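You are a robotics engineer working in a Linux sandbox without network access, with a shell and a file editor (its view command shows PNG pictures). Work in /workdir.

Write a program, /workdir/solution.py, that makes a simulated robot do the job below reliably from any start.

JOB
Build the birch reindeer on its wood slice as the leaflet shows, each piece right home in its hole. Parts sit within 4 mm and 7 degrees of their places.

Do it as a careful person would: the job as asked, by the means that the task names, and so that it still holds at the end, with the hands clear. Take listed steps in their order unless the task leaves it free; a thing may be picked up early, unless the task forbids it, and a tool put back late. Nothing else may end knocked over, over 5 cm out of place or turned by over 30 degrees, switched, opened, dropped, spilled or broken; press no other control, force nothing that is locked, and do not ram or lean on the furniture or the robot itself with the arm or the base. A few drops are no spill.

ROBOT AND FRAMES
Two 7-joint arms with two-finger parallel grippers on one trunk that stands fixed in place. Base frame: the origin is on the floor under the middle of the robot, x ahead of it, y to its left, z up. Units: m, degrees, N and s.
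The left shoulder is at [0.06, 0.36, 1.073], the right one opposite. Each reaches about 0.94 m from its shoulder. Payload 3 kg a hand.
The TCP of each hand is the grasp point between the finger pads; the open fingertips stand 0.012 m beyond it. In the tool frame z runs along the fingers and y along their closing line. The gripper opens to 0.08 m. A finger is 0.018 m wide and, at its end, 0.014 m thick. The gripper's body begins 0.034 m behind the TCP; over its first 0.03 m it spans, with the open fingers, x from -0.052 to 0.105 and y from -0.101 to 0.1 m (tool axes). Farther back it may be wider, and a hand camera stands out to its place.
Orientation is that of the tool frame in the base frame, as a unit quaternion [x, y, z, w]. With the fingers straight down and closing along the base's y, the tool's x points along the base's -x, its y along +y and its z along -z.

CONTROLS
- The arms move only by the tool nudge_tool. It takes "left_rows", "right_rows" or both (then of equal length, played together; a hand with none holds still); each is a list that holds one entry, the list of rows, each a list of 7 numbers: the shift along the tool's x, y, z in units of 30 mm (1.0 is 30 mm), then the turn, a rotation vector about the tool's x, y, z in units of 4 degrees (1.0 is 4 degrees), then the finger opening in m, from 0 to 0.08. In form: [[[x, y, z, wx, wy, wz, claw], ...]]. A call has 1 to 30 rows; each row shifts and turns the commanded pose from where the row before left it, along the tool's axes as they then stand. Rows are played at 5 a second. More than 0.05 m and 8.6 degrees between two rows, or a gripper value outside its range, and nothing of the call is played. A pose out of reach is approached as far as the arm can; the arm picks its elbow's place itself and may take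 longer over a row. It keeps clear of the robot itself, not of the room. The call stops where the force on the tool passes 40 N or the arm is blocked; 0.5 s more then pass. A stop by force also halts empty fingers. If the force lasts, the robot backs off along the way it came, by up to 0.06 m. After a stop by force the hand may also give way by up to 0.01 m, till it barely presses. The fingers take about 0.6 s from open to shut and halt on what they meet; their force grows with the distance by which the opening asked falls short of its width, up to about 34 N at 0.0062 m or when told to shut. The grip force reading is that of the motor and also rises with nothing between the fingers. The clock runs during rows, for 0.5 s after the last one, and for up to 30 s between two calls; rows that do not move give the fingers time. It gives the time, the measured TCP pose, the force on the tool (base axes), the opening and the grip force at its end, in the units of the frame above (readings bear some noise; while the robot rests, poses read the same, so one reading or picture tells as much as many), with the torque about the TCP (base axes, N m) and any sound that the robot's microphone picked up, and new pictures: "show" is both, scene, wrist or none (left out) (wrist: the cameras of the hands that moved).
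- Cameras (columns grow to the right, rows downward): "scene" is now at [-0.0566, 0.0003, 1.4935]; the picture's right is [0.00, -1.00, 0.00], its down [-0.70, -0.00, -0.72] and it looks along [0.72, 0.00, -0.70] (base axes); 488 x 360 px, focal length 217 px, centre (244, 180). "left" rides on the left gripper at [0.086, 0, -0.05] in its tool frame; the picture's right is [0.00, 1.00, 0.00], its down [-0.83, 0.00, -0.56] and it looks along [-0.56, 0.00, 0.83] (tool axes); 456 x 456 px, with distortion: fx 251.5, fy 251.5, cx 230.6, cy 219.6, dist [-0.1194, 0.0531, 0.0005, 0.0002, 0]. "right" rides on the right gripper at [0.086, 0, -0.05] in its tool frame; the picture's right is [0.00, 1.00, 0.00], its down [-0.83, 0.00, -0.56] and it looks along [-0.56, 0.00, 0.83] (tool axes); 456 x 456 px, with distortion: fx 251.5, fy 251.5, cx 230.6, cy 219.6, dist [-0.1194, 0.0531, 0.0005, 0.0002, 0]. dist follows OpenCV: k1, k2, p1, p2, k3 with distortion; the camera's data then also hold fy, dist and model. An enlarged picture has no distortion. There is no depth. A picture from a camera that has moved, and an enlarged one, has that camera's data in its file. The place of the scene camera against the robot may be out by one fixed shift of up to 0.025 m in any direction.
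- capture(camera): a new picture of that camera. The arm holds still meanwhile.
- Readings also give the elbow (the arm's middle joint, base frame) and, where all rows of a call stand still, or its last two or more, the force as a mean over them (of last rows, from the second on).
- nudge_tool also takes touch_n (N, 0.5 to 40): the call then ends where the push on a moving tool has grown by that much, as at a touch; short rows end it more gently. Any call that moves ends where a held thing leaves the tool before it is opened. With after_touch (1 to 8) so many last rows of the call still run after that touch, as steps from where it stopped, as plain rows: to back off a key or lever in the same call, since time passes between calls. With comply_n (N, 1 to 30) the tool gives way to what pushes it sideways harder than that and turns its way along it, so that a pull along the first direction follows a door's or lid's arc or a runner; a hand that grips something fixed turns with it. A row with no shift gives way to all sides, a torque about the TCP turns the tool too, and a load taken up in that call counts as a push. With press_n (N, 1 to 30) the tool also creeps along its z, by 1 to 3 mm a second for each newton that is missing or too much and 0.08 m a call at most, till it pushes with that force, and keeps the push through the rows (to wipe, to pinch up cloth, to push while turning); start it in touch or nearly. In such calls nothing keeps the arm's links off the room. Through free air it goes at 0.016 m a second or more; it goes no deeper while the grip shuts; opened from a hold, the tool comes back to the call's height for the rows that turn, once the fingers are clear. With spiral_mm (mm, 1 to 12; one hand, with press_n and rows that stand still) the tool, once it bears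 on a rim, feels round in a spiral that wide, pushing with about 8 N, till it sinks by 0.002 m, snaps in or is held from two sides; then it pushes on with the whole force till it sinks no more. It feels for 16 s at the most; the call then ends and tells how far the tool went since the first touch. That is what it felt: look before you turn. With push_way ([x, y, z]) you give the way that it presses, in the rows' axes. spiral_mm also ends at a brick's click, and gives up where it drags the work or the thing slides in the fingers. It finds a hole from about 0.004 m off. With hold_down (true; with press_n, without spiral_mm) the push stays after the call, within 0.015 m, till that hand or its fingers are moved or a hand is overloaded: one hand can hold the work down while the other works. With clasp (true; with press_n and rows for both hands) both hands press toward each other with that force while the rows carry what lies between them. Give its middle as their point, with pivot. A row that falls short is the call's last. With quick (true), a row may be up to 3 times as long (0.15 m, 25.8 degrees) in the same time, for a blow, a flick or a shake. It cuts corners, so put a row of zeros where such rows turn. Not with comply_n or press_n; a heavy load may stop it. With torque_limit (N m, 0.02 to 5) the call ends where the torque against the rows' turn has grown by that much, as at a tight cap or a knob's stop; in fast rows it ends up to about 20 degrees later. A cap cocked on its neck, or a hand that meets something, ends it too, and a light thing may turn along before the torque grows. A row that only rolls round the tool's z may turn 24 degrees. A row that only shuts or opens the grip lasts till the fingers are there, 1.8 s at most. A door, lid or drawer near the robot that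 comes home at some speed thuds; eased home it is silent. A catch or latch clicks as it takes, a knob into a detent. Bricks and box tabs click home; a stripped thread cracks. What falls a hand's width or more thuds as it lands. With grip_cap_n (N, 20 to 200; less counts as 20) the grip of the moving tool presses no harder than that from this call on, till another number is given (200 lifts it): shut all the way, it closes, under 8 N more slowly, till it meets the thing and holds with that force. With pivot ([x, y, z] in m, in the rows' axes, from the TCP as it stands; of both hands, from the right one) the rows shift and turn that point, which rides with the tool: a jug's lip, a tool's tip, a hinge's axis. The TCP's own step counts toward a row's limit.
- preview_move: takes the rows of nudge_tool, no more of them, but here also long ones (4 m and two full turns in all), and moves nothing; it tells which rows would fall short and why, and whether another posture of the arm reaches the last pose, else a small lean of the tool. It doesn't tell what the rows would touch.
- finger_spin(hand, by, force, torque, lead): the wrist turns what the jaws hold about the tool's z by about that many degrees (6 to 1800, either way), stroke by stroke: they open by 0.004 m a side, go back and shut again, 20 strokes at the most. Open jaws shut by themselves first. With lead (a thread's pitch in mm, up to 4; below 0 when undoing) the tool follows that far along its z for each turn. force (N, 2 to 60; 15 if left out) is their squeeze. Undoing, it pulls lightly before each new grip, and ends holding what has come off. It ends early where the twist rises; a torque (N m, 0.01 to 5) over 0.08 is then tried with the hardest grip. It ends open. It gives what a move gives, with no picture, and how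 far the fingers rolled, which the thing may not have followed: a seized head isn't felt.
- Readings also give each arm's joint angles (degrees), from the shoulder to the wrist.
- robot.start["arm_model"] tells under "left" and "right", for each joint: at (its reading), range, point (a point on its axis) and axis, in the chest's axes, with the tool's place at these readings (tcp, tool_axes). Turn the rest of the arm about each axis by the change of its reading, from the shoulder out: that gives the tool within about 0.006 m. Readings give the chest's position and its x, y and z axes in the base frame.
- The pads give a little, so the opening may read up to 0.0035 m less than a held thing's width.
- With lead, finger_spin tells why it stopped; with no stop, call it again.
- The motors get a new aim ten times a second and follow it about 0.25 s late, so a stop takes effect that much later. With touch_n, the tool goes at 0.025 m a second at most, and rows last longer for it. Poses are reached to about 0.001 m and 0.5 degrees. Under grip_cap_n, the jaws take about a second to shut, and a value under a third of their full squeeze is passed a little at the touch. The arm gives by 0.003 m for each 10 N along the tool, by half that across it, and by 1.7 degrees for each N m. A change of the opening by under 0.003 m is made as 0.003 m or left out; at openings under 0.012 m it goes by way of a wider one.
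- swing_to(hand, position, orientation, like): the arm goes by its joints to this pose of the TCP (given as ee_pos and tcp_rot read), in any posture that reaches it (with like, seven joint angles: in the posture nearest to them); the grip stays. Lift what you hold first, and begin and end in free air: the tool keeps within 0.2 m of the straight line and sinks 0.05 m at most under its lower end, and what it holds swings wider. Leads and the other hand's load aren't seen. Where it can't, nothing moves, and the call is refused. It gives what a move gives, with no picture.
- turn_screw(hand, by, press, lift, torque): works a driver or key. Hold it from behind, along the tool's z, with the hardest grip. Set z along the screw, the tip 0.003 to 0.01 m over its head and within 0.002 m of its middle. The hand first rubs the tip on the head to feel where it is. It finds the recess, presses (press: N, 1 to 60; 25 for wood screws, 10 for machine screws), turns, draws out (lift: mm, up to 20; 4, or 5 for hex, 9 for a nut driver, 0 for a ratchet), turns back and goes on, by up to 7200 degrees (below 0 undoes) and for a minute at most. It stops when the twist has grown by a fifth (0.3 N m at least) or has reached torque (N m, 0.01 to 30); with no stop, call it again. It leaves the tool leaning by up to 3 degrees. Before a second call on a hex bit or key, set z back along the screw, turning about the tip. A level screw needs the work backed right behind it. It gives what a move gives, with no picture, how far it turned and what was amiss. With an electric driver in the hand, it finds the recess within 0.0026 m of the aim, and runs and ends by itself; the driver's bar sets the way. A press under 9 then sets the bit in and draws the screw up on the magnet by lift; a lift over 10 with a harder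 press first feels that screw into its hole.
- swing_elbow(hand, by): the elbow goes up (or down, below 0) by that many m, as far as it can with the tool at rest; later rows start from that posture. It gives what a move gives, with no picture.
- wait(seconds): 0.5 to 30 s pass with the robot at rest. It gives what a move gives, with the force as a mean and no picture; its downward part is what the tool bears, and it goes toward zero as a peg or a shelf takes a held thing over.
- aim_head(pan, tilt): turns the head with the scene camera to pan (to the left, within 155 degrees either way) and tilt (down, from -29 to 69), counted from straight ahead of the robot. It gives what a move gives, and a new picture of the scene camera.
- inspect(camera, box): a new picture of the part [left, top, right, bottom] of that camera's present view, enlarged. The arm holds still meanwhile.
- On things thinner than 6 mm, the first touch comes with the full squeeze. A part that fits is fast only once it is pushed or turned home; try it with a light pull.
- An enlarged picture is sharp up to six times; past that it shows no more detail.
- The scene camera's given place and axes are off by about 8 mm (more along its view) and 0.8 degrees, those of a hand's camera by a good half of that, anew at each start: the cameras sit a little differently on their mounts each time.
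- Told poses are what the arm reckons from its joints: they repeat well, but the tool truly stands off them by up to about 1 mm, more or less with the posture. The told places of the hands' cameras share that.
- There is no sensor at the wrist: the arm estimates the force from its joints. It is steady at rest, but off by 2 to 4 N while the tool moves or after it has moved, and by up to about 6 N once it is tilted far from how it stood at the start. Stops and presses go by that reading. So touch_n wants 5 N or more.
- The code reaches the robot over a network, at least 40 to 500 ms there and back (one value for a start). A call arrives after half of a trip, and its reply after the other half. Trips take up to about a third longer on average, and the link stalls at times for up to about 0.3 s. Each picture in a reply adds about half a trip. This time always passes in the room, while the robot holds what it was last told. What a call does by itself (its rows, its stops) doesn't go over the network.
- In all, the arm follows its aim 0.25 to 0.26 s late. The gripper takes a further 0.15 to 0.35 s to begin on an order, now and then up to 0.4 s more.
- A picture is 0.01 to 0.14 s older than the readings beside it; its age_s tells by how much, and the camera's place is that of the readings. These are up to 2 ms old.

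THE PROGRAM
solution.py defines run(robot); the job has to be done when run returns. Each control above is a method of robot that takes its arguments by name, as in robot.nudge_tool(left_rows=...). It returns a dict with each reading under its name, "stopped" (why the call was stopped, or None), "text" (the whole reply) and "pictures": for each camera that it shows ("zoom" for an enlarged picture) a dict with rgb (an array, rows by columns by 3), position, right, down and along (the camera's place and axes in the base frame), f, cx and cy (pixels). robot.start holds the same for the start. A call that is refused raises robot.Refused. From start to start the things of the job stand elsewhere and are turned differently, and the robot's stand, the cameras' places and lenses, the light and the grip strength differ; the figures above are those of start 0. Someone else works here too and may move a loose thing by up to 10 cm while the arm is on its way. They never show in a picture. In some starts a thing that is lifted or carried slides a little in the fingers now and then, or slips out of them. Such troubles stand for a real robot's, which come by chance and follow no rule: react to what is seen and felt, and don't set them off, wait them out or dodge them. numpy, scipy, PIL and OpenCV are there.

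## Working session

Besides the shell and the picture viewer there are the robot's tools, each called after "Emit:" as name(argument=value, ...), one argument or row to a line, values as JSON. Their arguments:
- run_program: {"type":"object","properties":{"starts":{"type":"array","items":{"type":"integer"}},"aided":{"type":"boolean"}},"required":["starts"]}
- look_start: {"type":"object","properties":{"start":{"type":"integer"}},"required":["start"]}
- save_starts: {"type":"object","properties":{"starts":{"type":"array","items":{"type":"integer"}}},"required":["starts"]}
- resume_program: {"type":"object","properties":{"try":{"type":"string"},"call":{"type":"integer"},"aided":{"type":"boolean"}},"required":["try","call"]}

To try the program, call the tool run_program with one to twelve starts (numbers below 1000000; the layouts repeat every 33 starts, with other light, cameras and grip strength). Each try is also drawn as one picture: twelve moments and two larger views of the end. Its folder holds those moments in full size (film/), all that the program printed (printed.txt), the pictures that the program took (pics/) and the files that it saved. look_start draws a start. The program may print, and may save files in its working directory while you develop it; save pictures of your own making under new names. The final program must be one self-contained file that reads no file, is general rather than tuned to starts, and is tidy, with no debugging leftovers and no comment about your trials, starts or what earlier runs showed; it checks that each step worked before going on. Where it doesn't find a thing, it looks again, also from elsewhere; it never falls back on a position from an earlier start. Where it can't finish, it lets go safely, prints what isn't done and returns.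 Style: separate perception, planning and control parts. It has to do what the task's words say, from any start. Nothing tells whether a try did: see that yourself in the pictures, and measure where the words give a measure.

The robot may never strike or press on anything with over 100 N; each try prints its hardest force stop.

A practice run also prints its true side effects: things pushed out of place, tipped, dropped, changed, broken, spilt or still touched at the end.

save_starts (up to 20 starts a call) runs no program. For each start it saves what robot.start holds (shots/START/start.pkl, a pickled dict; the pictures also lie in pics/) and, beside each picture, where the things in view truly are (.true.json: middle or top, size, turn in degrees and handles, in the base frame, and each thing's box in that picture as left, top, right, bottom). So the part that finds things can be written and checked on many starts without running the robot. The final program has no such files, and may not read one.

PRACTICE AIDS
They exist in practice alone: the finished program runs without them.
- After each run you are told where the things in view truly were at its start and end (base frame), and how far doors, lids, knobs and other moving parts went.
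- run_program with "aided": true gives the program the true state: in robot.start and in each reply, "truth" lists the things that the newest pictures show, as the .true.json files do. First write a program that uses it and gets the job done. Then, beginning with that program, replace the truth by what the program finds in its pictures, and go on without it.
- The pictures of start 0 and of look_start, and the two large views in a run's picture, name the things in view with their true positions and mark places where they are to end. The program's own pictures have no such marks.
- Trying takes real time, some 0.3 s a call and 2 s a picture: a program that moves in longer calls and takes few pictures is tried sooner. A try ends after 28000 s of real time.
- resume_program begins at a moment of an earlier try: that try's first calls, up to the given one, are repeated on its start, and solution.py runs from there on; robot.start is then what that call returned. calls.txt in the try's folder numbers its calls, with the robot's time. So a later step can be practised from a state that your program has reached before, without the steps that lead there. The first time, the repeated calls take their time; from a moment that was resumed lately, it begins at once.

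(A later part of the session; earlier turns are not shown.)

```bash
cd /workdir && sed -n 1,330p src/40_planning.py
```

```text
# ======================================================================================
# Planning
# ======================================================================================

APPROACH = 60 * MM          # a hand comes to a part, and leaves it, straight along its fingers from this far
SHORT_OF_HOME = 1.0 * MM    # how far above its place a part is let go
ARM_RADIUS = 0.06
ARM_MARGIN = 0.015          # its shape and its posture are known less well than the hand's
EASY_RANGE = np.radians([(-90, -99, -50, 42, -180, -20, -180), (80, 99, 50, 180, 180, 180, 180)])      # elbow up and out
LONGEST_SWING = np.array([35, 35, 35, 45, 70, 50, 110])     # of each joint at one go
ATTITUDES = np.array([turn(apply(turn(Z, towards), X), lean) @ turn(Z, spin) @ DOWN
                      for lean in range(0, 81, 20) for towards in range(0, 360 if lean else 1, 30)
                      for spin in range(0, 360, 30)])


class Arm:
    """Kinematics of one arm, from the robot's own description of it. Joint angles are in radians here."""

    def __init__(self, model, chest):
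        self.zero = np.radians(model["at"])
        self.limits = np.radians(model["range"]).T
        self.points = apply(chest, model["point"])
        self.axes = unit(np.array(model["axis"]) @ chest[:3, :3].T)
        self.tool = chest @ frame(Rotation.from_matrix(np.array(model["tool_axes"]).T).as_matrix(), model["tcp"])
        self.shoulder = self.points[0]

    def forward(self, q):
        """Tool poses, joint points and joint axes for rows of joint angles."""
        poses = np.tile(np.eye(4), (len(q), 1, 1))
        rotation, position = poses[:, :3, :3].copy(), np.zeros((len(q), 3))
        points, axes = np.zeros((2, len(q), 7, 3))
        for j, (point, axis) in enumerate(zip(self.points, self.axes)):
            points[:, j], axes[:, j] = rotation @ point + position, rotation @ axis
            angle, k = (q[:, j] - self.zero[j])[:, None, None], np.cross(np.eye(3), axis)
            rotation = rotation @ (np.eye(3) + np.sin(angle) * k + (1 - np.cos(angle)) * (k @ k))
            position = points[:, j] - rotation @ point
        poses[:, :3, :3], poses[:, :3, 3] = rotation, position
        return poses @ self.tool, points, axes

    def solve(self, goals, seed=None):
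        """Elbow-up joint angles for tool poses, and how strained each posture is: inf where there is none."""
        goals = np.asarray(goals)
        reach = goals[:, :3, 3] - 0.207 * goals[:, :3, 2] - self.shoulder
        q = np.tile(np.radians([0, 30, 0, 95, 0, 55, -45]), (len(goals), 1))
        q[:, 0] = np.arctan2(reach[:, 1], reach[:, 0]) * np.sign(self.axes[0, 2])
        q = q if seed is None else np.broadcast_to(seed, q.shape).copy()
        low, high = np.clip(EASY_RANGE, *self.limits)
        low[6], high[6] = -np.inf, np.inf
        miss, busy = np.ones(len(goals)), np.flatnonzero(np.linalg.norm(reach, axis=1) < 0.81)
        for k in range(30):
            if len(busy):
                step, miss[busy] = self.improve(goals[busy], q[busy], 0.5 if k < 8 else 0.0)
                q[busy] = np.clip(q[busy] + step, low, high)
                busy = busy[(miss[busy] > 0.2 * MM) | (k < 8)]
        middle = self.limits[:, 6].mean()
        q[:, 6] = (q[:, 6] - middle + np.pi) % (2 * np.pi) - np.pi + middle
        _, _, _, elbow, roll, bend, spin = np.degrees(q).T
        spare = np.degrees(self.limits[1, 6] - middle) - np.abs(spin - np.degrees(middle))
        strain = (2 * ramp(elbow, 70, 42) ** 2 + 2 * ramp(elbow, 140, 170) + 0.5 * (roll / 90) ** 2
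                  + ramp(bend, 20, -20) ** 2 * 1.5 + 2 * ramp(spare, 45, 12) ** 2)
        return q, np.where((miss < 1 * MM) & (spare > 12) & (np.abs(roll) < 150), strain, np.inf)

    def improve(self, goals, q, ease):
        """A step towards the goals that also eases the rolls of upper arm and forearm, and the miss before it."""
        poses, points, axes = self.forward(q)
        turning = Rotation.from_matrix(goals[:, :3, :3] @ poses[:, :3, :3].transpose(0, 2, 1)).as_rotvec()
        error = np.concatenate([goals[:, :3, 3] - poses[:, :3, 3], 0.2 * turning], 1)
        slopes = np.concatenate([np.cross(axes, poses[:, None, :3, 3] - points), 0.2 * axes], 2)
        drift = -ease * q * [0, 0, 1, 0, 0.15, 0, 0]
        wanted = error[..., None] - slopes.transpose(0, 2, 1) @ drift[..., None]
        step = drift + (slopes @ np.linalg.solve(slopes.transpose(0, 2, 1) @ slopes + 1e-4 * np.eye(6), wanted))[..., 0]
        return step / np.maximum(1, np.abs(step).max(1, keepdims=True) / 0.5), np.linalg.norm(error, axis=1)

    def spines(self, q):
        """For rows of joint angles, points along the middle of forearm and wrist, and of the bulge on their inner side."""
        poses, points, axes = self.forward(q)
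        elbow, wrist, hand = points[:, 3], points[:, 4], points[:, 6]
        forearm = [wrist + f * (elbow - wrist) for f in np.linspace(0, 1, 7)]
        bulge = [point - 0.065 * np.sign(self.shoulder[1]) * axes[:, 5] for point in forearm[:3]]
        return np.stack(forearm + bulge + [(wrist + hand) / 2, hand - 0.03 * poses[:, :3, 2]], 1)


@dataclass(eq=False)
class Hand:
    """What is known of one hand at present."""
    name: str
    arm: Arm
    lens: tuple                     # its camera's focal length, centre and picture width
    mount: np.ndarray
    tool: np.ndarray = None
    joints: np.ndarray = None
    opening: float = FULLY_OPEN
    load: Thing = None              # what it holds, in the tool frame
    origin: Thing = None            # how that stood before it was taken up

    @property
    def held(self):
        return self.load.at(self.tool)

    @property
    def grip(self):
        return Grip(inverse(self.load.pose), round(self.opening + 2 * MM, 3))

    @property
    def hulls(self):
        return gripper_hulls(round(self.opening, 3)) + ([Hull(self.load.solids, 8 * MM)] if self.load else [])

    def solids(self, tool):
        return [s.at(tool) for s in finger_solids(self.opening) + PALM + CAMERA_HOUSING[:1]]

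    def surface(self, tool, joints):
        """Points all over the hand, its load and the forearm."""
        shell = ball(ARM_RADIUS / MM).surface(35 * MM)
        return np.concatenate([apply(tool, hull.points) for hull in self.hulls]
                              + [shell + point for point in self.arm.spines(joints[None])[0]])

    def outlook(self, tool):
        """The view that its camera would have, without a picture."""
        focal, centre, width = self.lens
        return View(np.empty((width, width, 0)), focal, centre, tool, self.mount, self.solids(tool)[:-1])


@dataclass
class World:
    """What is known of the table at present."""
    left: Hand
    right: Hand
    table: float = TABLE_GUESS
    extent: np.ndarray = None                       # the corners of the stretch that the kit lay on at first
    slice: Thing = None
    built: dict = field(default_factory=dict)       # the things in their seats
    loose: list = field(default_factory=list)
    clutter: np.ndarray = field(default_factory=lambda: np.zeros((0, 3)))
    foreign: np.ndarray = field(default_factory=lambda: np.zeros((0, 3)))      # clutter known not to be of the kit
    refuted: list = field(default_factory=list)     # things that a close look did not find where a wide one had
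    shunned: list = field(default_factory=list)     # tool poses at which something went wrong

    @property
    def hands(self):
        return self.left, self.right

    def other(self, hand):
        return self.right if hand is self.left else self.left

    @property
    def reindeer(self):
        return ([self.slice] if self.slice else []) + list(self.built.values())

    def things(self, without=()):
        return [t for t in self.reindeer + self.loose if t not in without]

    def on_table(self, points):
        return bool(((points[:, :2] > self.extent[0] - 5 * MM) & (points[:, :2] < self.extent[1] + 5 * MM)).all())

    def blockers(self, without=()):
        """All that may stand in a camera's way, but for the hands."""
        top = box((0, -2000, -50), (2000, 2000, 0)).at(shift(z=self.table))
        return [top] + [s for t in self.things(without) for s in t.solids]

    def riding_on(self, thing):
        """A built thing, and all that moves with it."""
        if thing.kind is HEAD:
            return [thing] + [t for seat, t in self.built.items() if seat.parent is HEAD]
        return [thing] + [t for t in self.reindeer if t is not thing and thing.kind in (SLICE, BODY)]

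    def bears(self, seat):
        """Whether what carries a seat is there."""
        return all(any(t.kind is kind for t in self.reindeer) for kind in (seat.parent, *seat.guides) if kind is not seat.kind)

    def move_together(self, things, pose):
        """Moves things as one, so that the first has this pose."""
        change = pose @ inverse(things[0].pose)
        for thing in things:
            thing.pose = change @ thing.pose

    def place_of(self, seat):
        parent = next(t for t in self.reindeer if t.kind is seat.parent)
        return Thing(seat.kind, parent.pose @ seat.pose)

    def settled_in(self, seat):
        """Where a part is expected once it has been let go in its seat."""
        return Thing(seat.kind, self.place_of(seat).pose @ seat.sag)

    def guides(self, seat):
        return [t for t in self.reindeer if t.kind in seat.guides]


class Space:
    """The room that the hands have to move in."""

    def __init__(self, world, without=(), extra=()):
        self.table, self.shunned = world.table, world.shunned
        self.points = np.concatenate([world.clutter, *[t.points for t in world.things(without)], *extra])
        self.tree = cKDTree(self.points)

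    def room(self, hulls, tool, spine, enough):
        """How clear a hand and its forearm are of the table, and of all else."""
        lowest = min((hull.points @ tool[2, :3]).min() for hull in hulls) + tool[2, 3]
        berth = ARM_RADIUS + ARM_MARGIN
        arm = self.tree.query(spine, distance_upper_bound=berth + enough)[0].min() - berth
        return (min(lowest, spine[:, 2].min() - ARM_RADIUS) - self.table,
                min(arm, room_around(hulls, (self.points - tool[:3, 3]) @ tool[:3, :3], enough)))

    def around(self, point):
        """The same, for hands that stay close to a point; quicker to ask."""
        part = copy.copy(self)
        part.points = self.points[np.linalg.norm(self.points - point, axis=1) < 0.3]
        return part


def space_of(world, hand, without=()):
    """The room that one hand has while the other stays where it is."""
    other = world.other(hand)
    return Space(world, without, [other.surface(other.tool, other.joints)])


def tightness(room, ample):
    return 4 * max(0.0, 1 - room / ample) ** 3 if room > 0.7 * MM else np.inf


# ---------- routes ----------

def raised(hand, tool, joints, level):
    """The tool lifted till all that it carries is above a level, and drawn in if the arm needs that."""
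    lowest = min(apply(tool, hull.points)[:, 2].min() for hull in hand.hulls)
    inward = unit((hand.arm.shoulder - tool[:3, 3]) * (1, 1, 0))
    poses = [moved(tool, max(0.0, level - lowest) * Z + pull * inward) for pull in (0, 0.02, 0.05, 0.09)]
    q, strain = hand.arm.solve(poses, joints)
    first = np.argmax(np.isfinite(strain))
    return poses[first], q[first]


@dataclass
class Route:
    """Tool poses on the way up, tool poses with their joint angles across, and tool poses on the way down."""
    up: list
    across: list
    down: list


def steps_aside(tool):
    """Offsets by which a hand may get out from under something before it rises; the first is none."""
    level = [apply(turn(Z, heading(-tool[:3, 2]) + angle), X) for angle in (0, 60, -60, 120, -120, 180)]
    return [0 * Z] + [length * way for length in (0.05, 0.1) for way in (-tool[:3, 2], *level)]


def polyline(corners, stride):
    return [pose for a, b in zip(corners, corners[1:]) if gap(a, b)[0] > 0.1 * MM for pose in line(a, b, stride)]


def plan_route(world, hand, goal, floor):
    """The way of a hand to a goal, as low over a floor as there is room."""
    arm, hulls, space, stride = hand.arm, hand.hulls, space_of(world, hand), (25 if hand.load else 42) * MM
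    (goal_joints,), (strain,) = arm.solve([goal])
    if not np.isfinite(strain):
        raise NoRoute(f"the {hand.name} hand cannot reach where it has to go")

    def rooms(poses, q):
        return (min(space.room(hulls, pose, spine, 30 * MM)) for pose, spine in zip(poses, arm.spines(q)))

    def ascent(end, joints, offsets, level, needed):
        """The corners of a way from an end of the route up to a level, and the joint angles there. Offsets
        that lead to no free way are struck off, as they would not for a higher level either."""
        needed = min(needed, next(rooms([end], joints[None])) - 1 * MM)
        while offsets:
            foot = moved(end, offsets[0])
            top, top_joints = raised(hand, foot, joints, level)
            poses = polyline([end, foot, top], 15 * MM) + [top]
            q, strain = arm.solve(poses, joints)
            if (np.isfinite(strain).all() or not offsets[0].any()) and all(room >= needed for room in rooms(poses, q)):
                return [end, foot, top], top_joints
            del offsets[0]
        return None, None

    levels = ([0.0] if gap(hand.tool, goal)[0] < 0.1 else []) + list(world.table + np.arange(floor, 0.42, 0.04))
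    for wide, narrow in ((25 * MM, 8 * MM), (10 * MM, 2 * MM)):
        exits, entries = steps_aside(hand.tool), steps_aside(goal)
        for level in levels:
            (up, qa), (down, qb) = (ascent(hand.tool, hand.joints, exits, level, narrow),
                                    ascent(goal, goal_joints, entries, level, narrow))
            if not (up and down):
                break
            swings = int((np.degrees(np.abs(qb - qa)) / LONGEST_SWING).max()) + 1
            q = np.linspace(qa, qb, 14 * swings + 1)
            poses = arm.forward(q)[0]
            if all(room >= wide for room in rooms(poses, q)):
                across = list(zip([*poses[14:-1:14], down[-1]], q[14::14]))
                return Route(polyline(up, stride), across, polyline(down[::-1], stride))
    raise NoRoute(f"there is no free way for the {hand.name} hand")


# ---------- where to take and to put a part ----------

@dataclass
class Stand:
    """A tool pose for one grip on a part at a given place."""
    cost: float
    tool: np.ndarray = None


def plan_stands(space, hand, part, grips, seated=False):
    """For each grip, the best tool pose to take a loose part, or to let a part go in its seat."""
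    kind, arm, space = part.kind, hand.arm, space.around(part.position)
    way = part.pose[:3, 2] if seated else Z
    pose, ample = (moved(part.pose, SHORT_OF_HOME * way), 5 * MM) if seated else (part.pose, 14 * MM)
    tools = np.array([pose @ kind.symmetries @ grip.pose for grip in grips]).reshape(-1, 4, 4)
    q, strain = np.zeros((len(tools), 7)), np.where(tools[:, 2, 2] < 0.2, 0.0, np.inf)
    lift = shift(*way * (kind.entry + 20 * MM))
    for step, poses in enumerate((tools, tools @ shift(z=-APPROACH), lift @ tools)):
        open_ = np.isfinite(strain)
        q[open_], more = arm.solve(poses[open_], q[open_] if step else None)
        strain[open_] = np.maximum(strain[open_], more + 0.4 * (1 + poses[open_, 2, 2]))
        spines = spines if step else arm.spines(q)
    for failed in space.shunned:
        strain += 2 * (np.abs((tools - failed)[:, :3] * (1, 1, 1, 10)).max((1, 2)) < 0.15)
    stands = []
    for grip, members in zip(grips, np.arange(len(tools)).reshape(-1, len(kind.symmetries))):
        best = Stand(np.inf)
        for k in members[np.argsort(strain[members])]:
            if strain[k] >= best.cost - 0.05:
                break
            cost, worst = strain[k], np.array([ample, ample])
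            for offset in (0 * Z, -0.015 * tools[k, :3, 2], -0.04 * tools[k, :3, 2], 0.015 * way, lift[:3, 3]):
                if cost < best.cost:
                    room = space.room(gripper_hulls(grip.opening), moved(tools[k], offset), spines[k] + offset, ample)
                    worst = np.minimum(worst, room)
                    cost = strain[k] + tightness(worst[0], 6 * MM) + tightness(worst[1], ample)
            if cost < best.cost:
```

```bash
cd /workdir && sed -n 330,610p src/40_planning.py; cat src/50_control.py
```

```text
            if cost < best.cost:
                best = Stand(cost, tools[k])
        stands.append(best)
    return stands


def costs(stands):
    return np.array([stand.cost for stand in stands])


@dataclass
class Transfer:
    """How a part gets into the hand that will put it in: by passing it on, or by way of a stop on the table."""
    cost: float
    hand: Hand = None
    grip: Grip = None
    tool: np.ndarray = None
    passes: list = field(default_factory=list)      # the grips of the hands that take it over, in turn
    stopover: np.ndarray = None
    push: np.ndarray = None                         # if set, the part is not taken up but pushed by this offset


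def plan_transfer(world, part, place):
    """The cheapest way to bring a loose part to its place."""
    kind, space = part.kind, Space(world, [part])
    grips = usable_grips(kind)
    dislike = np.array([grip.cost for grip in grips])
    picks = {hand: plan_stands(space, hand, part, grips) for hand in world.hands}
    puts = {hand: costs(plan_stands(space, hand, place, grips, True)) for hand in world.hands}

    def cheapest(onward):
        """The best transfer, given for each hand what it costs to go on from each grip."""
        totals = {hand: costs(picks[hand]) + dislike + onward[hand] for hand in world.hands}
        hand = min(totals, key=lambda h: totals[h].min())
        k = totals[hand].argmin()
        return k, Transfer(totals[hand][k], hand, grips[k], picks[hand][k].tool)

    _, best = cheapest(puts)
    if best.cost > 6 and not kind.spins:
        onward, choices = puts, []
        for _ in range(2):
            options = {hand: 5 + passing_costs(kind) + dislike + onward[world.other(hand)] for hand in world.hands}
            onward = {hand: options[hand].min(1) for hand in world.hands}
            choices.insert(0, {hand: options[hand].argmin(1) for hand in world.hands})
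            k, transfer = cheapest(onward)
            giver = transfer.hand
            for choice in choices:
                k, giver = choice[giver][k], world.other(giver)
                transfer.passes.append(grips[k])
            best = min(best, transfer, key=lambda t: t.cost)
    if best.cost > 8 and kind is not ANTLER:
        for spot in (spot for rest in kind.firm_rests for spot in free_spots(world, space, kind, rest)[:8]):
            there = {hand: costs(plan_stands(space, hand, spot, grips)) for hand in world.hands}
            rest = min((there[hand] + dislike + puts[hand]).min() for hand in world.hands)
            _, transfer = cheapest({hand: 4 + there[hand] + rest for hand in world.hands})
            transfer.stopover = spot.pose
            best = min(best, transfer, key=lambda t: t.cost)
    return best


def plan_rescue(world, part):
    """A way to get a part out of a tight spot: any hold on it, and a roomy place to lay it as it lies now.
    Failing that, a log may be pushed."""
    space, best = Space(world, [part]), Transfer(np.inf)
    grips = rough_grips(part) + (usable_grips(part.kind) if part.kind in LOGS else [])
    spots = free_spots(world, space, part.kind, frame(part.pose[:3, :3]))[:8]
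    for hand in world.hands if grips else ():
        picks = plan_stands(space, hand, part, grips)
        for k in np.argsort(costs(picks) + [grip.cost for grip in grips])[:4]:
            for spot in spots:
                cost = 15 + picks[k].cost + grips[k].cost + plan_stands(space, hand, spot, [grips[k]])[0].cost
                if cost < best.cost:
                    best = Transfer(cost, hand, grips[k], picks[k].tool, stopover=spot.pose)
    return min(best, plan_push(world, part), key=lambda t: t.cost) if best.cost > 25 and part.kind in LOGS else best


def plan_push(world, part):
    """A way to push a log that no hand can take, along the table to where one can."""
    space, grips, best = Space(world, [part]), usable_grips(part.kind), Transfer(np.inf)
    for way in (sign * unit(axis * (1, 1, 0)) for axis in part.pose[:3, :3].T if abs(axis[2]) < 0.3 for sign in (1, -1)):
        pushers = pushing_grips(part, way)
        starts = {hand: plan_stands(space, hand, part, pushers) for hand in world.hands}
        for distance in np.arange(20, 81, 12) * MM:
            there = part.at(shift(*distance * way))
            if not world.on_table(there.points) or space.tree.query(there.points)[0].min() < 5 * MM:
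                break
            totals = {hand: costs(starts[hand]) + costs(plan_stands(space, hand, there, pushers)) for hand in world.hands}
            hand = min(totals, key=lambda h: totals[h].min())
            k, cost = totals[hand].argmin(), 20 + totals[hand].min()
            if cost < best.cost:
                cost += min((costs(plan_stands(space, h, there, grips)) + [g.cost for g in grips]).min() for h in world.hands)
            if cost < best.cost:
                best = Transfer(cost, hand, pushers[k], starts[hand][k].tool, push=distance * way)
    return best


def plan_fetch(world, seat):
    """The loose part that is easiest to bring to a seat, and how."""
    plans = [(part, plan_transfer(world, part, world.place_of(seat))) for part in world.loose if part.kind is seat.kind]
    if all(transfer.cost > 25 for _, transfer in plans):
        plans += [(part, plan_rescue(world, part)) for part, _ in plans]
    return min(plans, key=lambda plan: plan[1].cost, default=(None, Transfer(np.inf)))


def plan_facing(world):
    """The slice's holes let the reindeer face either way. Gives the slice's pose for the way that is easier
    to build, and the parts that will be hemmed in when their turn comes."""
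    def forecast(pose):
        trial, effort, hemmed_in = replace(world, slice=Thing(SLICE, pose), built={}, loose=list(world.loose)), 0.0, []
        for seat in SEATS:
            if seat.kind is not LEG:
                plans = [(plan_transfer(trial, t, trial.place_of(seat)).cost, t) for t in trial.loose if t.kind is seat.kind]
                cost, part = min(plans, key=lambda plan: plan[0], default=(0.0, None))
                trial.loose = [t for t in trial.loose if t is not part and t.kind is not LEG]
                effort += min(cost, 50)
                hemmed_in += [part] if cost > 25 and seat.kind is not ANTLER else []
            trial.built[seat] = trial.place_of(seat)
        return effort, pose, hemmed_in

    return min(forecast(world.slice.pose), forecast(world.slice.pose @ turn(Z, 180)), key=lambda f: f[0])[1:]


def plan_put_down(world, hand):
    """The pose in which a hand can leave what it holds: back where it was, or else on a free spot of the table."""
    kind, space = hand.load.kind, space_of(world, hand)
    spots = (spot for rest in kind.firm_rests + kind.rests[:kind in (TAIL, NOSE)] for spot in free_spots(world, space, kind, rest))
    for spot in itertools.chain([] if kind in (TAIL, NOSE) else [hand.origin], spots):
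        if plan_stands(space, hand, spot, [hand.grip])[0].cost < 6:
            return spot.pose
    raise Trouble(f"there is no place to put the {kind.name} down")


def free_spots(world, space, kind, rest):
    """Places on the table where a part can be put down, roomy ones within easy reach of both arms first."""
    rest = moved(rest, -apply(rest, kind.points)[:, 2].min() * Z)
    marks, spots = spread(kind.points, 60), []
    for x, y in itertools.product(*(np.arange(low + 0.015, high, 0.02) for low, high in world.extent.T)):
        for yaw in range(0, 360 if abs(rest[2, 2]) < 0.99 or not kind.spins else 1, 45):
            pose = shift(x, y, world.table) @ turn(Z, yaw) @ rest
            room = space.tree.query(apply(pose, marks), distance_upper_bound=45 * MM)[0].min()
            if room > 15 * MM and world.on_table(apply(pose, marks)):
                spots.append((np.hypot(x - 0.55, y) - 6 * min(room, 45 * MM), pose))
    chosen = []
    for _, pose in sorted(spots, key=lambda s: s[0]):
        if len(chosen) < 24 and all(gap(pose, c.pose)[0] > 0.05 or gap(pose, c.pose)[1] > 60 for c in chosen):
            chosen.append(Thing(kind, pose))
    return chosen


def plan_meeting(world, giver, grip):
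    """A pose for the giving hand in free air, at which the other can take its load by a grip."""
    taker, space = world.other(giver), Space(world)
    relative = giver.load.pose @ grip.pose
    places = [shift(x, y, world.table + z) for x in (0.5, 0.6) for y in (-0.08, 0.08) for z in (0.22, 0.32)]
    tools = np.concatenate([place @ ATTITUDES for place in places])
    tools = tools[(tools @ relative)[:, 2, 2] < 0.2]
    (q, strain), (their_q, their_strain) = giver.arm.solve(tools), taker.arm.solve(tools @ relative)
    strain = strain + their_strain + 3 * (tools[:, 2, 3] - world.table)
    for k in np.argsort(strain)[:np.isfinite(strain).sum()]:
        own, theirs = giver.arm.spines(q[[k]])[0], taker.arm.spines(their_q[[k]])[0]
        apart = np.linalg.norm(own[:, None] - theirs, axis=-1).min()
        if (apart > 3 * ARM_RADIUS and min(space.room(giver.hulls, tools[k], own, 0.05)) > 0.04
                and min(space.room(taker.hulls, tools[k] @ relative, theirs, 0.05)) > 0.04):
            return tools[k]
    raise Trouble(f"the hands cannot meet to pass the {giver.load.kind.name}")


# ---------- where to look from ----------

def plan_outlooks(world, hand, target, distances, room, spins=1, lowest=10):
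    """Free tool poses from which a hand's camera looks at a point, with their costs: the easiest for each
    direction of view, so many degrees above the level at least, and each of so many ranges of the camera's roll."""
    sights = [CAMERA_MOUNT[:3, 3] + d * apply(turn(Y, -angle), Z) for d in distances for angle in (12, 30, 48)]
    tools = np.concatenate([shift(*target) @ ATTITUDES @ shift(*-sight) for sight in sights])
    tools = tools[tools[:, 2, 3] > world.table + 0.11]
    q, cost = hand.arm.solve(tools)
    outward = (tools @ CAMERA_MOUNT)[:, :3, 3] - target
    distance = np.linalg.norm(outward, axis=1)
    cost += 5 * distance + 0.7 * (1 + tools[:, 2, 2])
    slope, bearing = np.arcsin(outward[:, 2] / distance), np.arctan2(outward[:, 1], outward[:, 0])
    roll = np.arctan2(tools[:, 1, 0], tools[:, 0, 0]) % (2 * np.pi)
    bins = np.c_[slope // 0.35, bearing * np.cos(slope // 0.35 * 0.35) // 0.45, roll * spins // (2 * np.pi)]
    space, hulls, found, tries = space_of(world, hand), hand.hulls, {}, collections.Counter()
    for k in np.argsort(cost)[:np.isfinite(cost).sum()]:
        key = tuple(bins[k])
        if key not in found and tries[key] < 5 and slope[k] > np.radians(lowest):
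            tries[key] += 1
            if min(space.room(hulls, tools[k], hand.arm.spines(q[[k]])[0], room)) >= room:
                found[key] = Stand(cost[k], tools[k])
    return list(found.values())


def survey_stations(world, hand):
    """Tool poses from which a hand's camera looks down on its half of the table, from near and from far."""
    stations = {"left": [(0.60, 0.44, 0, 12), (0.60, 0.24, 0, 12), (0.80, 0.44, -150, 16), (0.80, 0.24, 180, 16),
                         (0.80, 0.05, 180, 22)],
                "right": [(0.60, -0.33, 0, 12), (0.60, -0.14, 0, 12), (0.59, 0.04, 0, 8), (0.80, -0.14, 180, 16),
                          (0.80, -0.33, 150, 16)]}
    return [shift(x, y, world.table + 0.39) @ turn(Z, yaw) @ turn(Y, lean) @ DOWN @ shift(*-CAMERA_MOUNT[:3, 3])
            for x, y, yaw, lean in stations[hand.name]]


def parking(world, hand):
    return shift(0.5, 1.4 * hand.arm.shoulder[1], world.table + 0.32) @ DOWN


def is_parked(world, hand):
    return gap(hand.tool, parking(world, hand))[0] < 0.02


def varied(stands, count):
    """So many tool poses, easy ones, that are turned as differently as can be."""
    chosen = [min(stands, key=lambda s: s.cost).tool] if stands else []
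    while len(chosen) < min(count, len(stands)):
        chosen.append(max(stands, key=lambda s: min(gap(s.tool, c)[1] for c in chosen) - 12 * s.cost).tool)
    return chosen


def plan_review(world, hand):
    """Two tool poses from which a hand's camera sees the reindeer's parts best between them."""
    middle, parts = joined(world.reindeer).points.mean(0), world.reindeer[-7:]
    middle[2] = (world.table + max(t.points[:, 2].max() for t in parts)) / 2
    stands = plan_outlooks(world, hand, middle, (0.3, 0.36), 50 * MM, lowest=25)
    chosen = []

    def doubt(stand):
        views = [hand.outlook(s.tool) for s in chosen + [stand]]
        return 0.3 * stand.cost + np.mean([uncertainty([EdgeFinder(v, world.blockers([t])) for v in views], t,
                                                       STANDING_LEEWAY if t.kind is SLICE else SEATED_LEEWAY.about(t.pose),
                                                       t.position) for t in parts]) / (0.2 * MM)

    while len(chosen) < min(2, len(stands)):
        chosen.append(min((s for s in stands if not any(s is c for c in chosen)), key=doubt))
    return [stand.tool for stand in chosen]


def plan_side_looks(world, hand, tool):
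    """Roomy tool poses beside and above one that waits over a part, the lowest first."""
    poses = [moved(tool @ shift(y=side * (40 + rise / 2) * MM), rise * MM * Z) for rise in (30, 70, 120) for side in (1, -1)]
    space, hulls, (q, strain) = space_of(world, hand), hand.hulls, hand.arm.solve(poses)
    return [pose for pose, spine, cost in zip(poses, hand.arm.spines(q), strain)
            if np.isfinite(cost) and min(space.room(hulls, pose, spine, 20 * MM)) >= 20 * MM]


def plan_peek(world, hand, seat, gate):
    """A tool pose a little before the gate of a seat, from which its own camera sees best where the seat is."""
    place, guides = world.place_of(seat), world.guides(seat)
    way, guide, blockers = place.pose[:3, 2], joined(guides), world.blockers(guides)
    sideways = gate[:3, 1]
    offsets = [back * MM * way + side * MM * sideways + ahead * MM * np.cross(way, sideways) for back in (14, 30)
               for side, ahead in ((0, 0), (25, 0), (-25, 0), (55, 0), (-55, 0), (0, 25), (0, -25))]
    space, hulls, best = space_of(world, hand), hand.hulls, Stand(np.inf, moved(gate, offsets[0]))
    q, strain = hand.arm.solve([moved(gate, offset) for offset in offsets])
    for offset, spine, cost in zip(offsets, hand.arm.spines(q), strain):
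        tool, over = moved(gate, offset), moved(gate, (offset @ way) * way)
        room = min(min(space.room(hulls, pose, spine, 12 * MM)) for pose in line(over, tool, 10 * MM))
        finder = EdgeFinder(hand.outlook(tool), blockers + hand.load.at(tool).solids)
        doubt = uncertainty([finder], guide, GUIDE_LEEWAY, place.mouth)
        cost = 0.3 * cost + tightness(room - 2 * MM, 10 * MM) + doubt / (0.2 * MM) + np.linalg.norm(offset) / (40 * MM)
        if cost < best.cost:
            best = Stand(cost, tool)
    return best.tool


def plan_witness(world, holder, guides):
    """Poses from which the other hand's camera adds to what the holder sees of its load, the best first."""
    witness, held, guide = world.other(holder), holder.held, joined(guides)
    own = EdgeFinder(holder.outlook(holder.tool), world.blockers())
    in_the_way, stands = holder.solids(holder.tool), plan_outlooks(world, witness, held.tip, (0.2, 0.27, 0.36), 60 * MM)
    for stand in stands:
        view = witness.outlook(stand.tool)
        view.focal, view.centre = view.framing(held.tip, 60 * MM)
        doubt = uncertainty([own, EdgeFinder(view, world.blockers() + in_the_way)], held,
                            LOAD_LEEWAY.about(holder.tool), held.tip)
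        finder = EdgeFinder(view, world.blockers(guides) + in_the_way + held.solids)
        stand.cost = 0.4 * stand.cost + (doubt + 0.25 * uncertainty([finder], guide, ARMS_LEEWAY, held.tip)) / (0.15 * MM)
    return [stand.tool for stand in sorted(stands, key=lambda s: s.cost)]


# ======================================================================================
# Control
# ======================================================================================

class Rig:
    """Moves the hands and takes their pictures, and keeps what is known of them up to date."""

    def __init__(self, robot):
        self.robot, start = robot, robot.start
        chest = frame(np.array(start["chest axes"]).T, start["chest position"])
        self.hands = []
        for name in ("left", "right"):
            picture = start["pictures"][name]
            lens = picture["f"], np.array([picture["cx"], picture["cy"]]), len(picture["rgb"])
            self.hands.append(Hand(name, Arm(start["arm_model"][name], chest), lens, CAMERA_MOUNT))
        self.note(start)
        self.aim = {hand: hand.tool for hand in self.hands}         # the commanded poses
        self.claw = {hand: FULLY_OPEN for hand in self.hands}       # the commanded openings

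    def note(self, reply):
        for hand in self.hands:
            hand.tool = frame(Rotation.from_quat(reply[f"{hand.name}_tcp_rot"]).as_matrix(), reply[f"{hand.name}_ee_pos"])
            hand.joints = np.radians(reply[f"{hand.name}_joint angles"])
            hand.opening = max(0.0, reply[f"{hand.name}_width"])

    def order(self, hand, goal, control, /, **arguments):
        """Has one of the robot's controls take a hand to a goal. Any stop is a Trouble, and so is a lost load."""
        try:
            reply = control(**arguments)
        except self.robot.Refused as reason:
            raise NoRoute(f"a move of the {hand.name} hand was refused: {reason}") from None
        self.note(reply)
        short = "out of reach" in reply["text"]
        self.aim[hand] = hand.tool if short or reply["stopped"] else goal
        if hand.load and hand.opening < 2 * MM:
            name, hand.load = hand.load.kind.name, None
            raise Trouble(f"the {name} is no longer in the {hand.name} hand")
        if reply["stopped"]:
            raise Trouble(f"the {hand.name} hand was stopped: {reply['stopped']}")
        if short:
            raise NoRoute(f"the {hand.name} hand fell short of its goal")

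    def play(self, hand, poses, rest=0, **options):
        """Leads a hand through poses and lets it rest for so many rows."""
        poses = list(poses) + list(poses[-1:]) * rest
        for first in range(0, len(poses), 30):
            path = [self.aim[hand]] + poses[first:first + 30]
            steps = [difference(a, b) for a, b in zip(path, path[1:])]
            rows = [[*(step[:3] / 0.03).tolist(), *(np.degrees(step[3:]) / 4).tolist(), float(self.claw[hand])]
                    for step in steps]
            self.order(hand, path[-1], self.robot.nudge_tool, **{f"{hand.name}_rows": [rows]}, **options)

    def follow(self, hand, route):
        """Goes along a route. It crosses by the joints, so that the forearm is where the plan has left room for it."""
        self.play(hand, route.up)
        for pose, joints in route.across:
            self.order(hand, pose, self.robot.swing_to, hand=hand.name, position=pose[:3, 3].tolist(),
                       orientation=Rotation.from_matrix(pose[:3, :3]).as_quat().tolist(), like=np.degrees(joints).tolist())
            planned, actual = hand.arm.spines(np.array([joints, hand.joints]))
            if np.linalg.norm(planned - actual, axis=1).max() > 40 * MM:
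                raise NoRoute(f"the {hand.name} arm does not take the planned posture")
        self.play(hand, route.down or [self.aim[hand]], rest=3)

    def glide(self, hand, goal, stride, rest=0, **options):
        self.play(hand, line(self.aim[hand], goal, stride, 4.0), rest, **options)

    def push(self, hand, offset, stride, rest=0):
        self.glide(hand, moved(self.aim[hand], offset), stride, rest)

    def home_in(self, hand, goal, point, way, halts, **options):
        """Comes to a goal along a way, with halts at these distances before it. At each it takes out what
        friction in the joints leaves of an error, as judged at a point that rides with the tool."""
        bias, lever = np.zeros(3), apply(inverse(goal), point)
        for halt in (*halts, 0.0):
            target = moved(goal, -halt * way)
            self.glide(hand, moved(target, bias), 5 * MM, **options)
            bias += 0.75 * (apply(target, lever) - apply(hand.tool, lever))

    def set_fingers(self, hand, opening):
        if abs(self.claw[hand] - opening) > 0.1 * MM or opening > hand.opening + 2 * MM:
            self.claw[hand] = opening
            self.play(hand, [self.aim[hand]])

    def picture(self, hand, box):
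        zoom = self.robot.inspect(camera=hand.name, box=[int(side) for side in box])["pictures"]["zoom"]
        solids = hand.solids(hand.tool)[:-1] + [s for h in self.hands if h is not hand for s in h.solids(h.tool)]
        return View(zoom["rgb"].astype(np.float32), zoom["f"], np.array([zoom["cx"], zoom["cy"]]) - 0.5,
                    hand.tool, hand.mount, solids)

    def wide_picture(self, hand):
        """All that a hand's camera sees beyond the fingers."""
        _, (middle, _), width = hand.lens
        side = 3 * width // 4
        return self.picture(hand, [middle - side // 2, 0, middle - side // 2 + side, side])

    def close_up(self, hand, points, margin):
        """An enlarged picture of these points and a margin around them."""
        focal, _, width = hand.lens
        pixels, depth = hand.outlook(hand.tool).project(points)
        low, high = np.clip([pixels.min(0), pixels.max(0)], 0, width)
        side = int(np.clip((high - low).max() + 2 * margin * focal / np.median(depth), width / 6 + 1, width))
        corner = np.clip((low + high - side) / 2, 0, width - side).astype(int)
        return self.picture(hand, [*corner, *(corner + side)])
```

```bash
cd /workdir && grep -n "\[8[2-9][0-9]\]\|\[9[0-9][0-9]\]\|\[10[0-9][0-9]\]" runs/028_start93/log.txt | head -120; cat dev/rec2.py
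```

```text
# ---- development only ----
import pickle, time, traceback, sys
np.set_printoptions(precision=2, suppress=True, linewidth=200)
class Rec:
    def __init__(s, robot):
        s._r = robot; s.start = robot.start; s.Refused = robot.Refused; s.calls = [('start', {}, s._slim(robot.start))]; s.t = 0; s.pics = 0; s.truth = []
    def _slim(s, r):
        o = {k: v for k, v in r.items() if k not in ('pictures',)}
        o['pictures'] = {c: {**{k: v for k, v in p.items() if k != 'rgb'}, 'png': cv2.imencode('.jpg', p['rgb'][..., ::-1], [cv2.IMWRITE_JPEG_QUALITY, 97, cv2.IMWRITE_JPEG_SAMPLING_FACTOR, cv2.IMWRITE_JPEG_SAMPLING_FACTOR_444])[1]} for c, p in (r.get('pictures') or {}).items()}
        return o
    def __getattr__(s, n):
        f = getattr(s._r, n)
        def g(**kw):
            r = f(**kw); s.calls.append((n, kw, s._slim(r))); s.t = r.get('t', s.t); s.pics += n == 'inspect'
            if r.get('truth'): s.truth = r['truth']
            extra = [l for l in r['text'].split('\n') if any(w in l for w in ('stopped', 'sound', 'heard', 'reach', 'thud', 'click', 'block', 'clear of'))]
            if extra: log('   !!', len(s.calls) - 1, [l[:200] for l in extra])
            return r
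        return g
REC = None; LOG = []; MEAS = []
def log(*a): LOG.append(f'{REC.t:6.1f} ' + ' '.join(str(x) for x in a))
_print = print
def print(*a): log('>>', *a); _print(f'[{REC.t:.0f}]', *a)
def _wrap(owner, name, fmt):
    f = owner[name] if isinstance(owner, dict) else getattr(owner, name)
    def g(*a, **k):
        t0 = time.process_time(); r = f(*a, **k); m = fmt(r, *a, **k)
        if m: log(name, m, f'({time.process_time() - t0:.1f}s)' if time.process_time() - t0 > 1.5 else '')
        return r
    owner.__setitem__(name, g) if isinstance(owner, dict) else setattr(owner, name, g)
def _lw(l): return next((n[:-7] for n, v in globals().items() if n.endswith('_LEEWAY') and v.shifts == l.shifts and v.turns == l.turns), '?')
QUIET = [0]
def _m(r, finders, kind, guess, leeway):
    if sys._getframe(2).f_code.co_name in ('measure_turned', '<listcomp>') and sys._getframe(2).f_locals.get('seen') is not None and r.support < sys._getframe(2).f_locals['seen'].support + 0.05 and 'axis' in sys._getframe(2).f_locals: return
    d = np.r_[(r.pose[:3, 3] - guess[:3, 3]) @ leeway.axes / MM, np.degrees(Rotation.from_matrix(r.pose[:3, :3] @ guess[:3, :3].T).as_rotvec()) @ leeway.axes]
    MEAS.append(dict(t=REC.t, name=kind.name, lw=_lw(leeway), guess=guess, pose=r.pose, support=r.support, axes=leeway.axes, kind=kind.name if kind in KINDS else [kind.solids, kind.edges, kind.rounded] and None,
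                     views=[dict(pic=f.view.pic if hasattr(f.view, 'pic') else PICS.get(id(f.view.image)), tool=f.view.tool, mount=f.view.mount, dots=f.view.project(f.visible_edge(kind, r.pose)[:, 0])[0].astype('f4'),
                                 blockers=[(b.low, b.high, b.pose, b.round_axes, b.radius) for b in f.blockers] if kind in KINDS else None) for f in finders]))
    return f'#{len(MEAS) - 1} {kind.name} {_lw(leeway)} x{len(finders)} sup {r.support:.2f} n{r.samples} d {d[:3].round(1)} {d[3:].round(1)}'
PICS = {}; KEEP = []
def _p(r, *a): PICS[id(r.image)] = len(REC.calls) - 1
G = globals()
_wrap(G, 'measure', _m); _wrap(Rig, 'picture', _p)
_wrap(G, 'calibrate', lambda r, *a: f'{(difference(CAMERA_MOUNT, r[0]) * np.r_[[1e3] * 3, [57.3] * 3])} slice {r[1][:3, 3] * 1e3} {heading(r[1][:3, 0]):.1f} rms {r[2] * 1e3:.2f}')
def _tr(t): return 'NONE' if not np.isfinite(t.cost) else f"{t.hand.name} {t.cost:.1f} tilt {angle_between(t.tool[:3, 2], -Z):.0f} grip {t.grip.pose[:3, 3] * 1e3} " + 'P' * len(t.passes) + ('SR'[t.grip.rough] if t.stopover is not None else '') + ('' if t.push is None else f' push {t.push * 1e3}')
_wrap(G, 'plan_fetch', lambda r, w, seat: f'{seat.kind.name} {_tr(r[1])}')
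_wrap(G, 'plan_facing', lambda r, w: f'{heading(r[0][:3, 0]):.0f} {[t.kind.name for t in r[1]]}')
_wrap(G, 'plan_rescue', lambda r, w, part: f'{part.kind.name} {_tr(r)}')
_wrap(Builder, 'line_up', lambda r, b, h, seat, w: 'NO WITNESS' if w is None else f'eye-tip {(((w.tool @ CAMERA_MOUNT)[:3, 3] - h.held.tip) * 1e3).round()} arm err {(r * 1e3).round(1)} load {difference(h.load.pose, np.eye(4))[:3] * 1e3}')
_wrap(G, 'plan_peek', lambda r, w, h, seat, gate: f'{(r - gate)[:3, 3] * 1e3} tilt {angle_between(r[:3, 2], -Z):.0f}')
_wrap(G, 'plan_review', lambda r, w, h: f'{[((t @ CAMERA_MOUNT)[:3, 3] - w.slice.position).round(2) for t in r]}')
_wrap(Survey, 'find', lambda r, s, *a: ' '.join(f'{t.kind.name}{(t.position * 1e3).round().astype(int)}{heading(t.pose[:3, 0]):.0f}' + ('' if t.pose[2, 2] > 0.99 else '!') for t in r))
GOAL = [None, None]
def _s(r, rig, hand, goal, point, *a, **k): GOAL[:] = goal, point; return f'miss {(apply(hand.tool @ inverse(goal), point) - point) * 1e3} {gap(goal, hand.tool)[1]:.2f}'
_wrap(Rig, 'home_in', _s)
def _g(r, rig, hand, goal, stride, *a, **k):
    if stride < 1.4 * MM: return f'at {((apply(hand.tool @ inverse(GOAL[0]), GOAL[1]) - GOAL[1]) * 1e3).round(1)} lag {((hand.tool - rig.aim[hand])[:3, 3] * 1e3).round(1)} F {REC.calls[-1][2][hand.name + "_ft_force"]} w {hand.opening * 1e3:.1f}'
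_wrap(Rig, 'glide', _g)
_wrap(Builder, 'take', lambda r, b, hand, *a: f'width {hand.opening * 1e3:.1f}')
_wrap(Builder, 'check', lambda r, b, seat, v: f'{seat.kind.name} ' + ('GONE' if r is None else f'proud {r[0] * 1e3:.1f} twist {r[1]:.1f}'))
_wrap(Builder, 'slide_in', lambda r, *a: str(r))
_wrap(Builder, 'has_entered', lambda r, b, hand, seat, w: f'{r} {(hand.held.tip - b.world.place_of(seat).mouth) @ b.world.place_of(seat).pose[:3, :3] * 1e3}')
WORLDS = []
def _w(r, b, *a):
    w = b.world; WORLDS.append(dict(t=REC.t, table=w.table, clutter=w.clutter.astype('f4'), things=[(t.kind.name, t.pose) for t in w.things()], mounts=[h.mount for h in w.hands]))
_wrap(Builder, 'find_parts', _w)
STATES = []
def _t(t): return t and (t.kind.name, t.pose)
def snapshot(b, why):
    w = b.world
    STATES.append(dict(why=why, t=REC.t, call=len(REC.calls) - 1, table=w.table, extent=w.extent, slice=_t(w.slice), built={SEATS.index(s): _t(t) for s, t in w.built.items()}, loose=[_t(t) for t in w.loose], clutter=w.clutter, foreign=w.foreign, refuted=[_t(t) for t in w.refuted], shunned=list(w.shunned),
                       hands=[dict(tool=h.tool, joints=h.joints, opening=h.opening, mount=h.mount, load=_t(h.load), origin=_t(h.origin), aim=b.rig.aim[h], claw=b.rig.claw[h]) for h in w.hands]))
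def restore(b, s):
    K = {k.name: k for k in KINDS}; T = lambda t: t and Thing(K[t[0]], t[1]); w = b.world
    w.table, w.slice, w.built, w.loose, w.clutter, w.foreign = s['table'], T(s['slice']), {SEATS[i]: T(t) for i, t in s['built'].items()}, [T(t) for t in s['loose']], s['clutter'], s['foreign']
    for h, d in zip(w.hands, s['hands']):
        h.tool, h.joints, h.opening, h.mount, h.load, h.origin, b.rig.aim[h], b.rig.claw[h] = d['tool'], d['joints'], d['opening'], d['mount'], T(d['load']), T(d['origin']), d['aim'], d['claw']
    f = np.concatenate([t.points[:, :2] for t in w.things()]); w.extent = s.get('extent', np.array([f.min(0), f.max(0)]))
    b.prepared = True; w.refuted = [T(t) for t in s.get('refuted', [])]; w.shunned = s.get('shunned', [])
def _before(name):
    f = getattr(Builder, name)
    def g(b, *a):
        why = name + ''.join(' ' + x.kind.name for x in a if isinstance(x, Seat)); snapshot(b, why); log(f'-- S{len(STATES) - 1} call {len(REC.calls) - 1}', why); return f(b, *a)
    setattr(Builder, name, g)
for _n in ('add', 'lay_out', 'put_in', 'approve', 'take_stock', 'pass_on', 'put_down', 'correct'): _before(_n)
RESUME = None
_init = Builder.__init__
def _i(b, robot):
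    if RESUME: robot.start = {**RESUME[0], **{k: v for k, v in robot.start.items() if k != 'pictures'}}
    _init(b, robot)
    if RESUME: restore(b, RESUME[1])
Builder.__init__ = _i
_run = run
def run(robot):
    global REC
    REC = Rec(robot); t0 = time.time()
    try: _run(REC)
    except Exception: print(traceback.format_exc()[-1500:])
    finally:
        _print(f'real {time.time() - t0:.0f}s cpu {time.process_time():.0f}s calls {len(REC.calls)} pics {REC.pics}')
        open('log.txt', 'w').write('\n'.join(LOG)); pickle.dump(REC.calls, open('calls.pkl', 'wb')); pickle.dump((MEAS, WORLDS), open('meas.pkl', 'wb')); pickle.dump(STATES, open('states.pkl', 'wb'))
```

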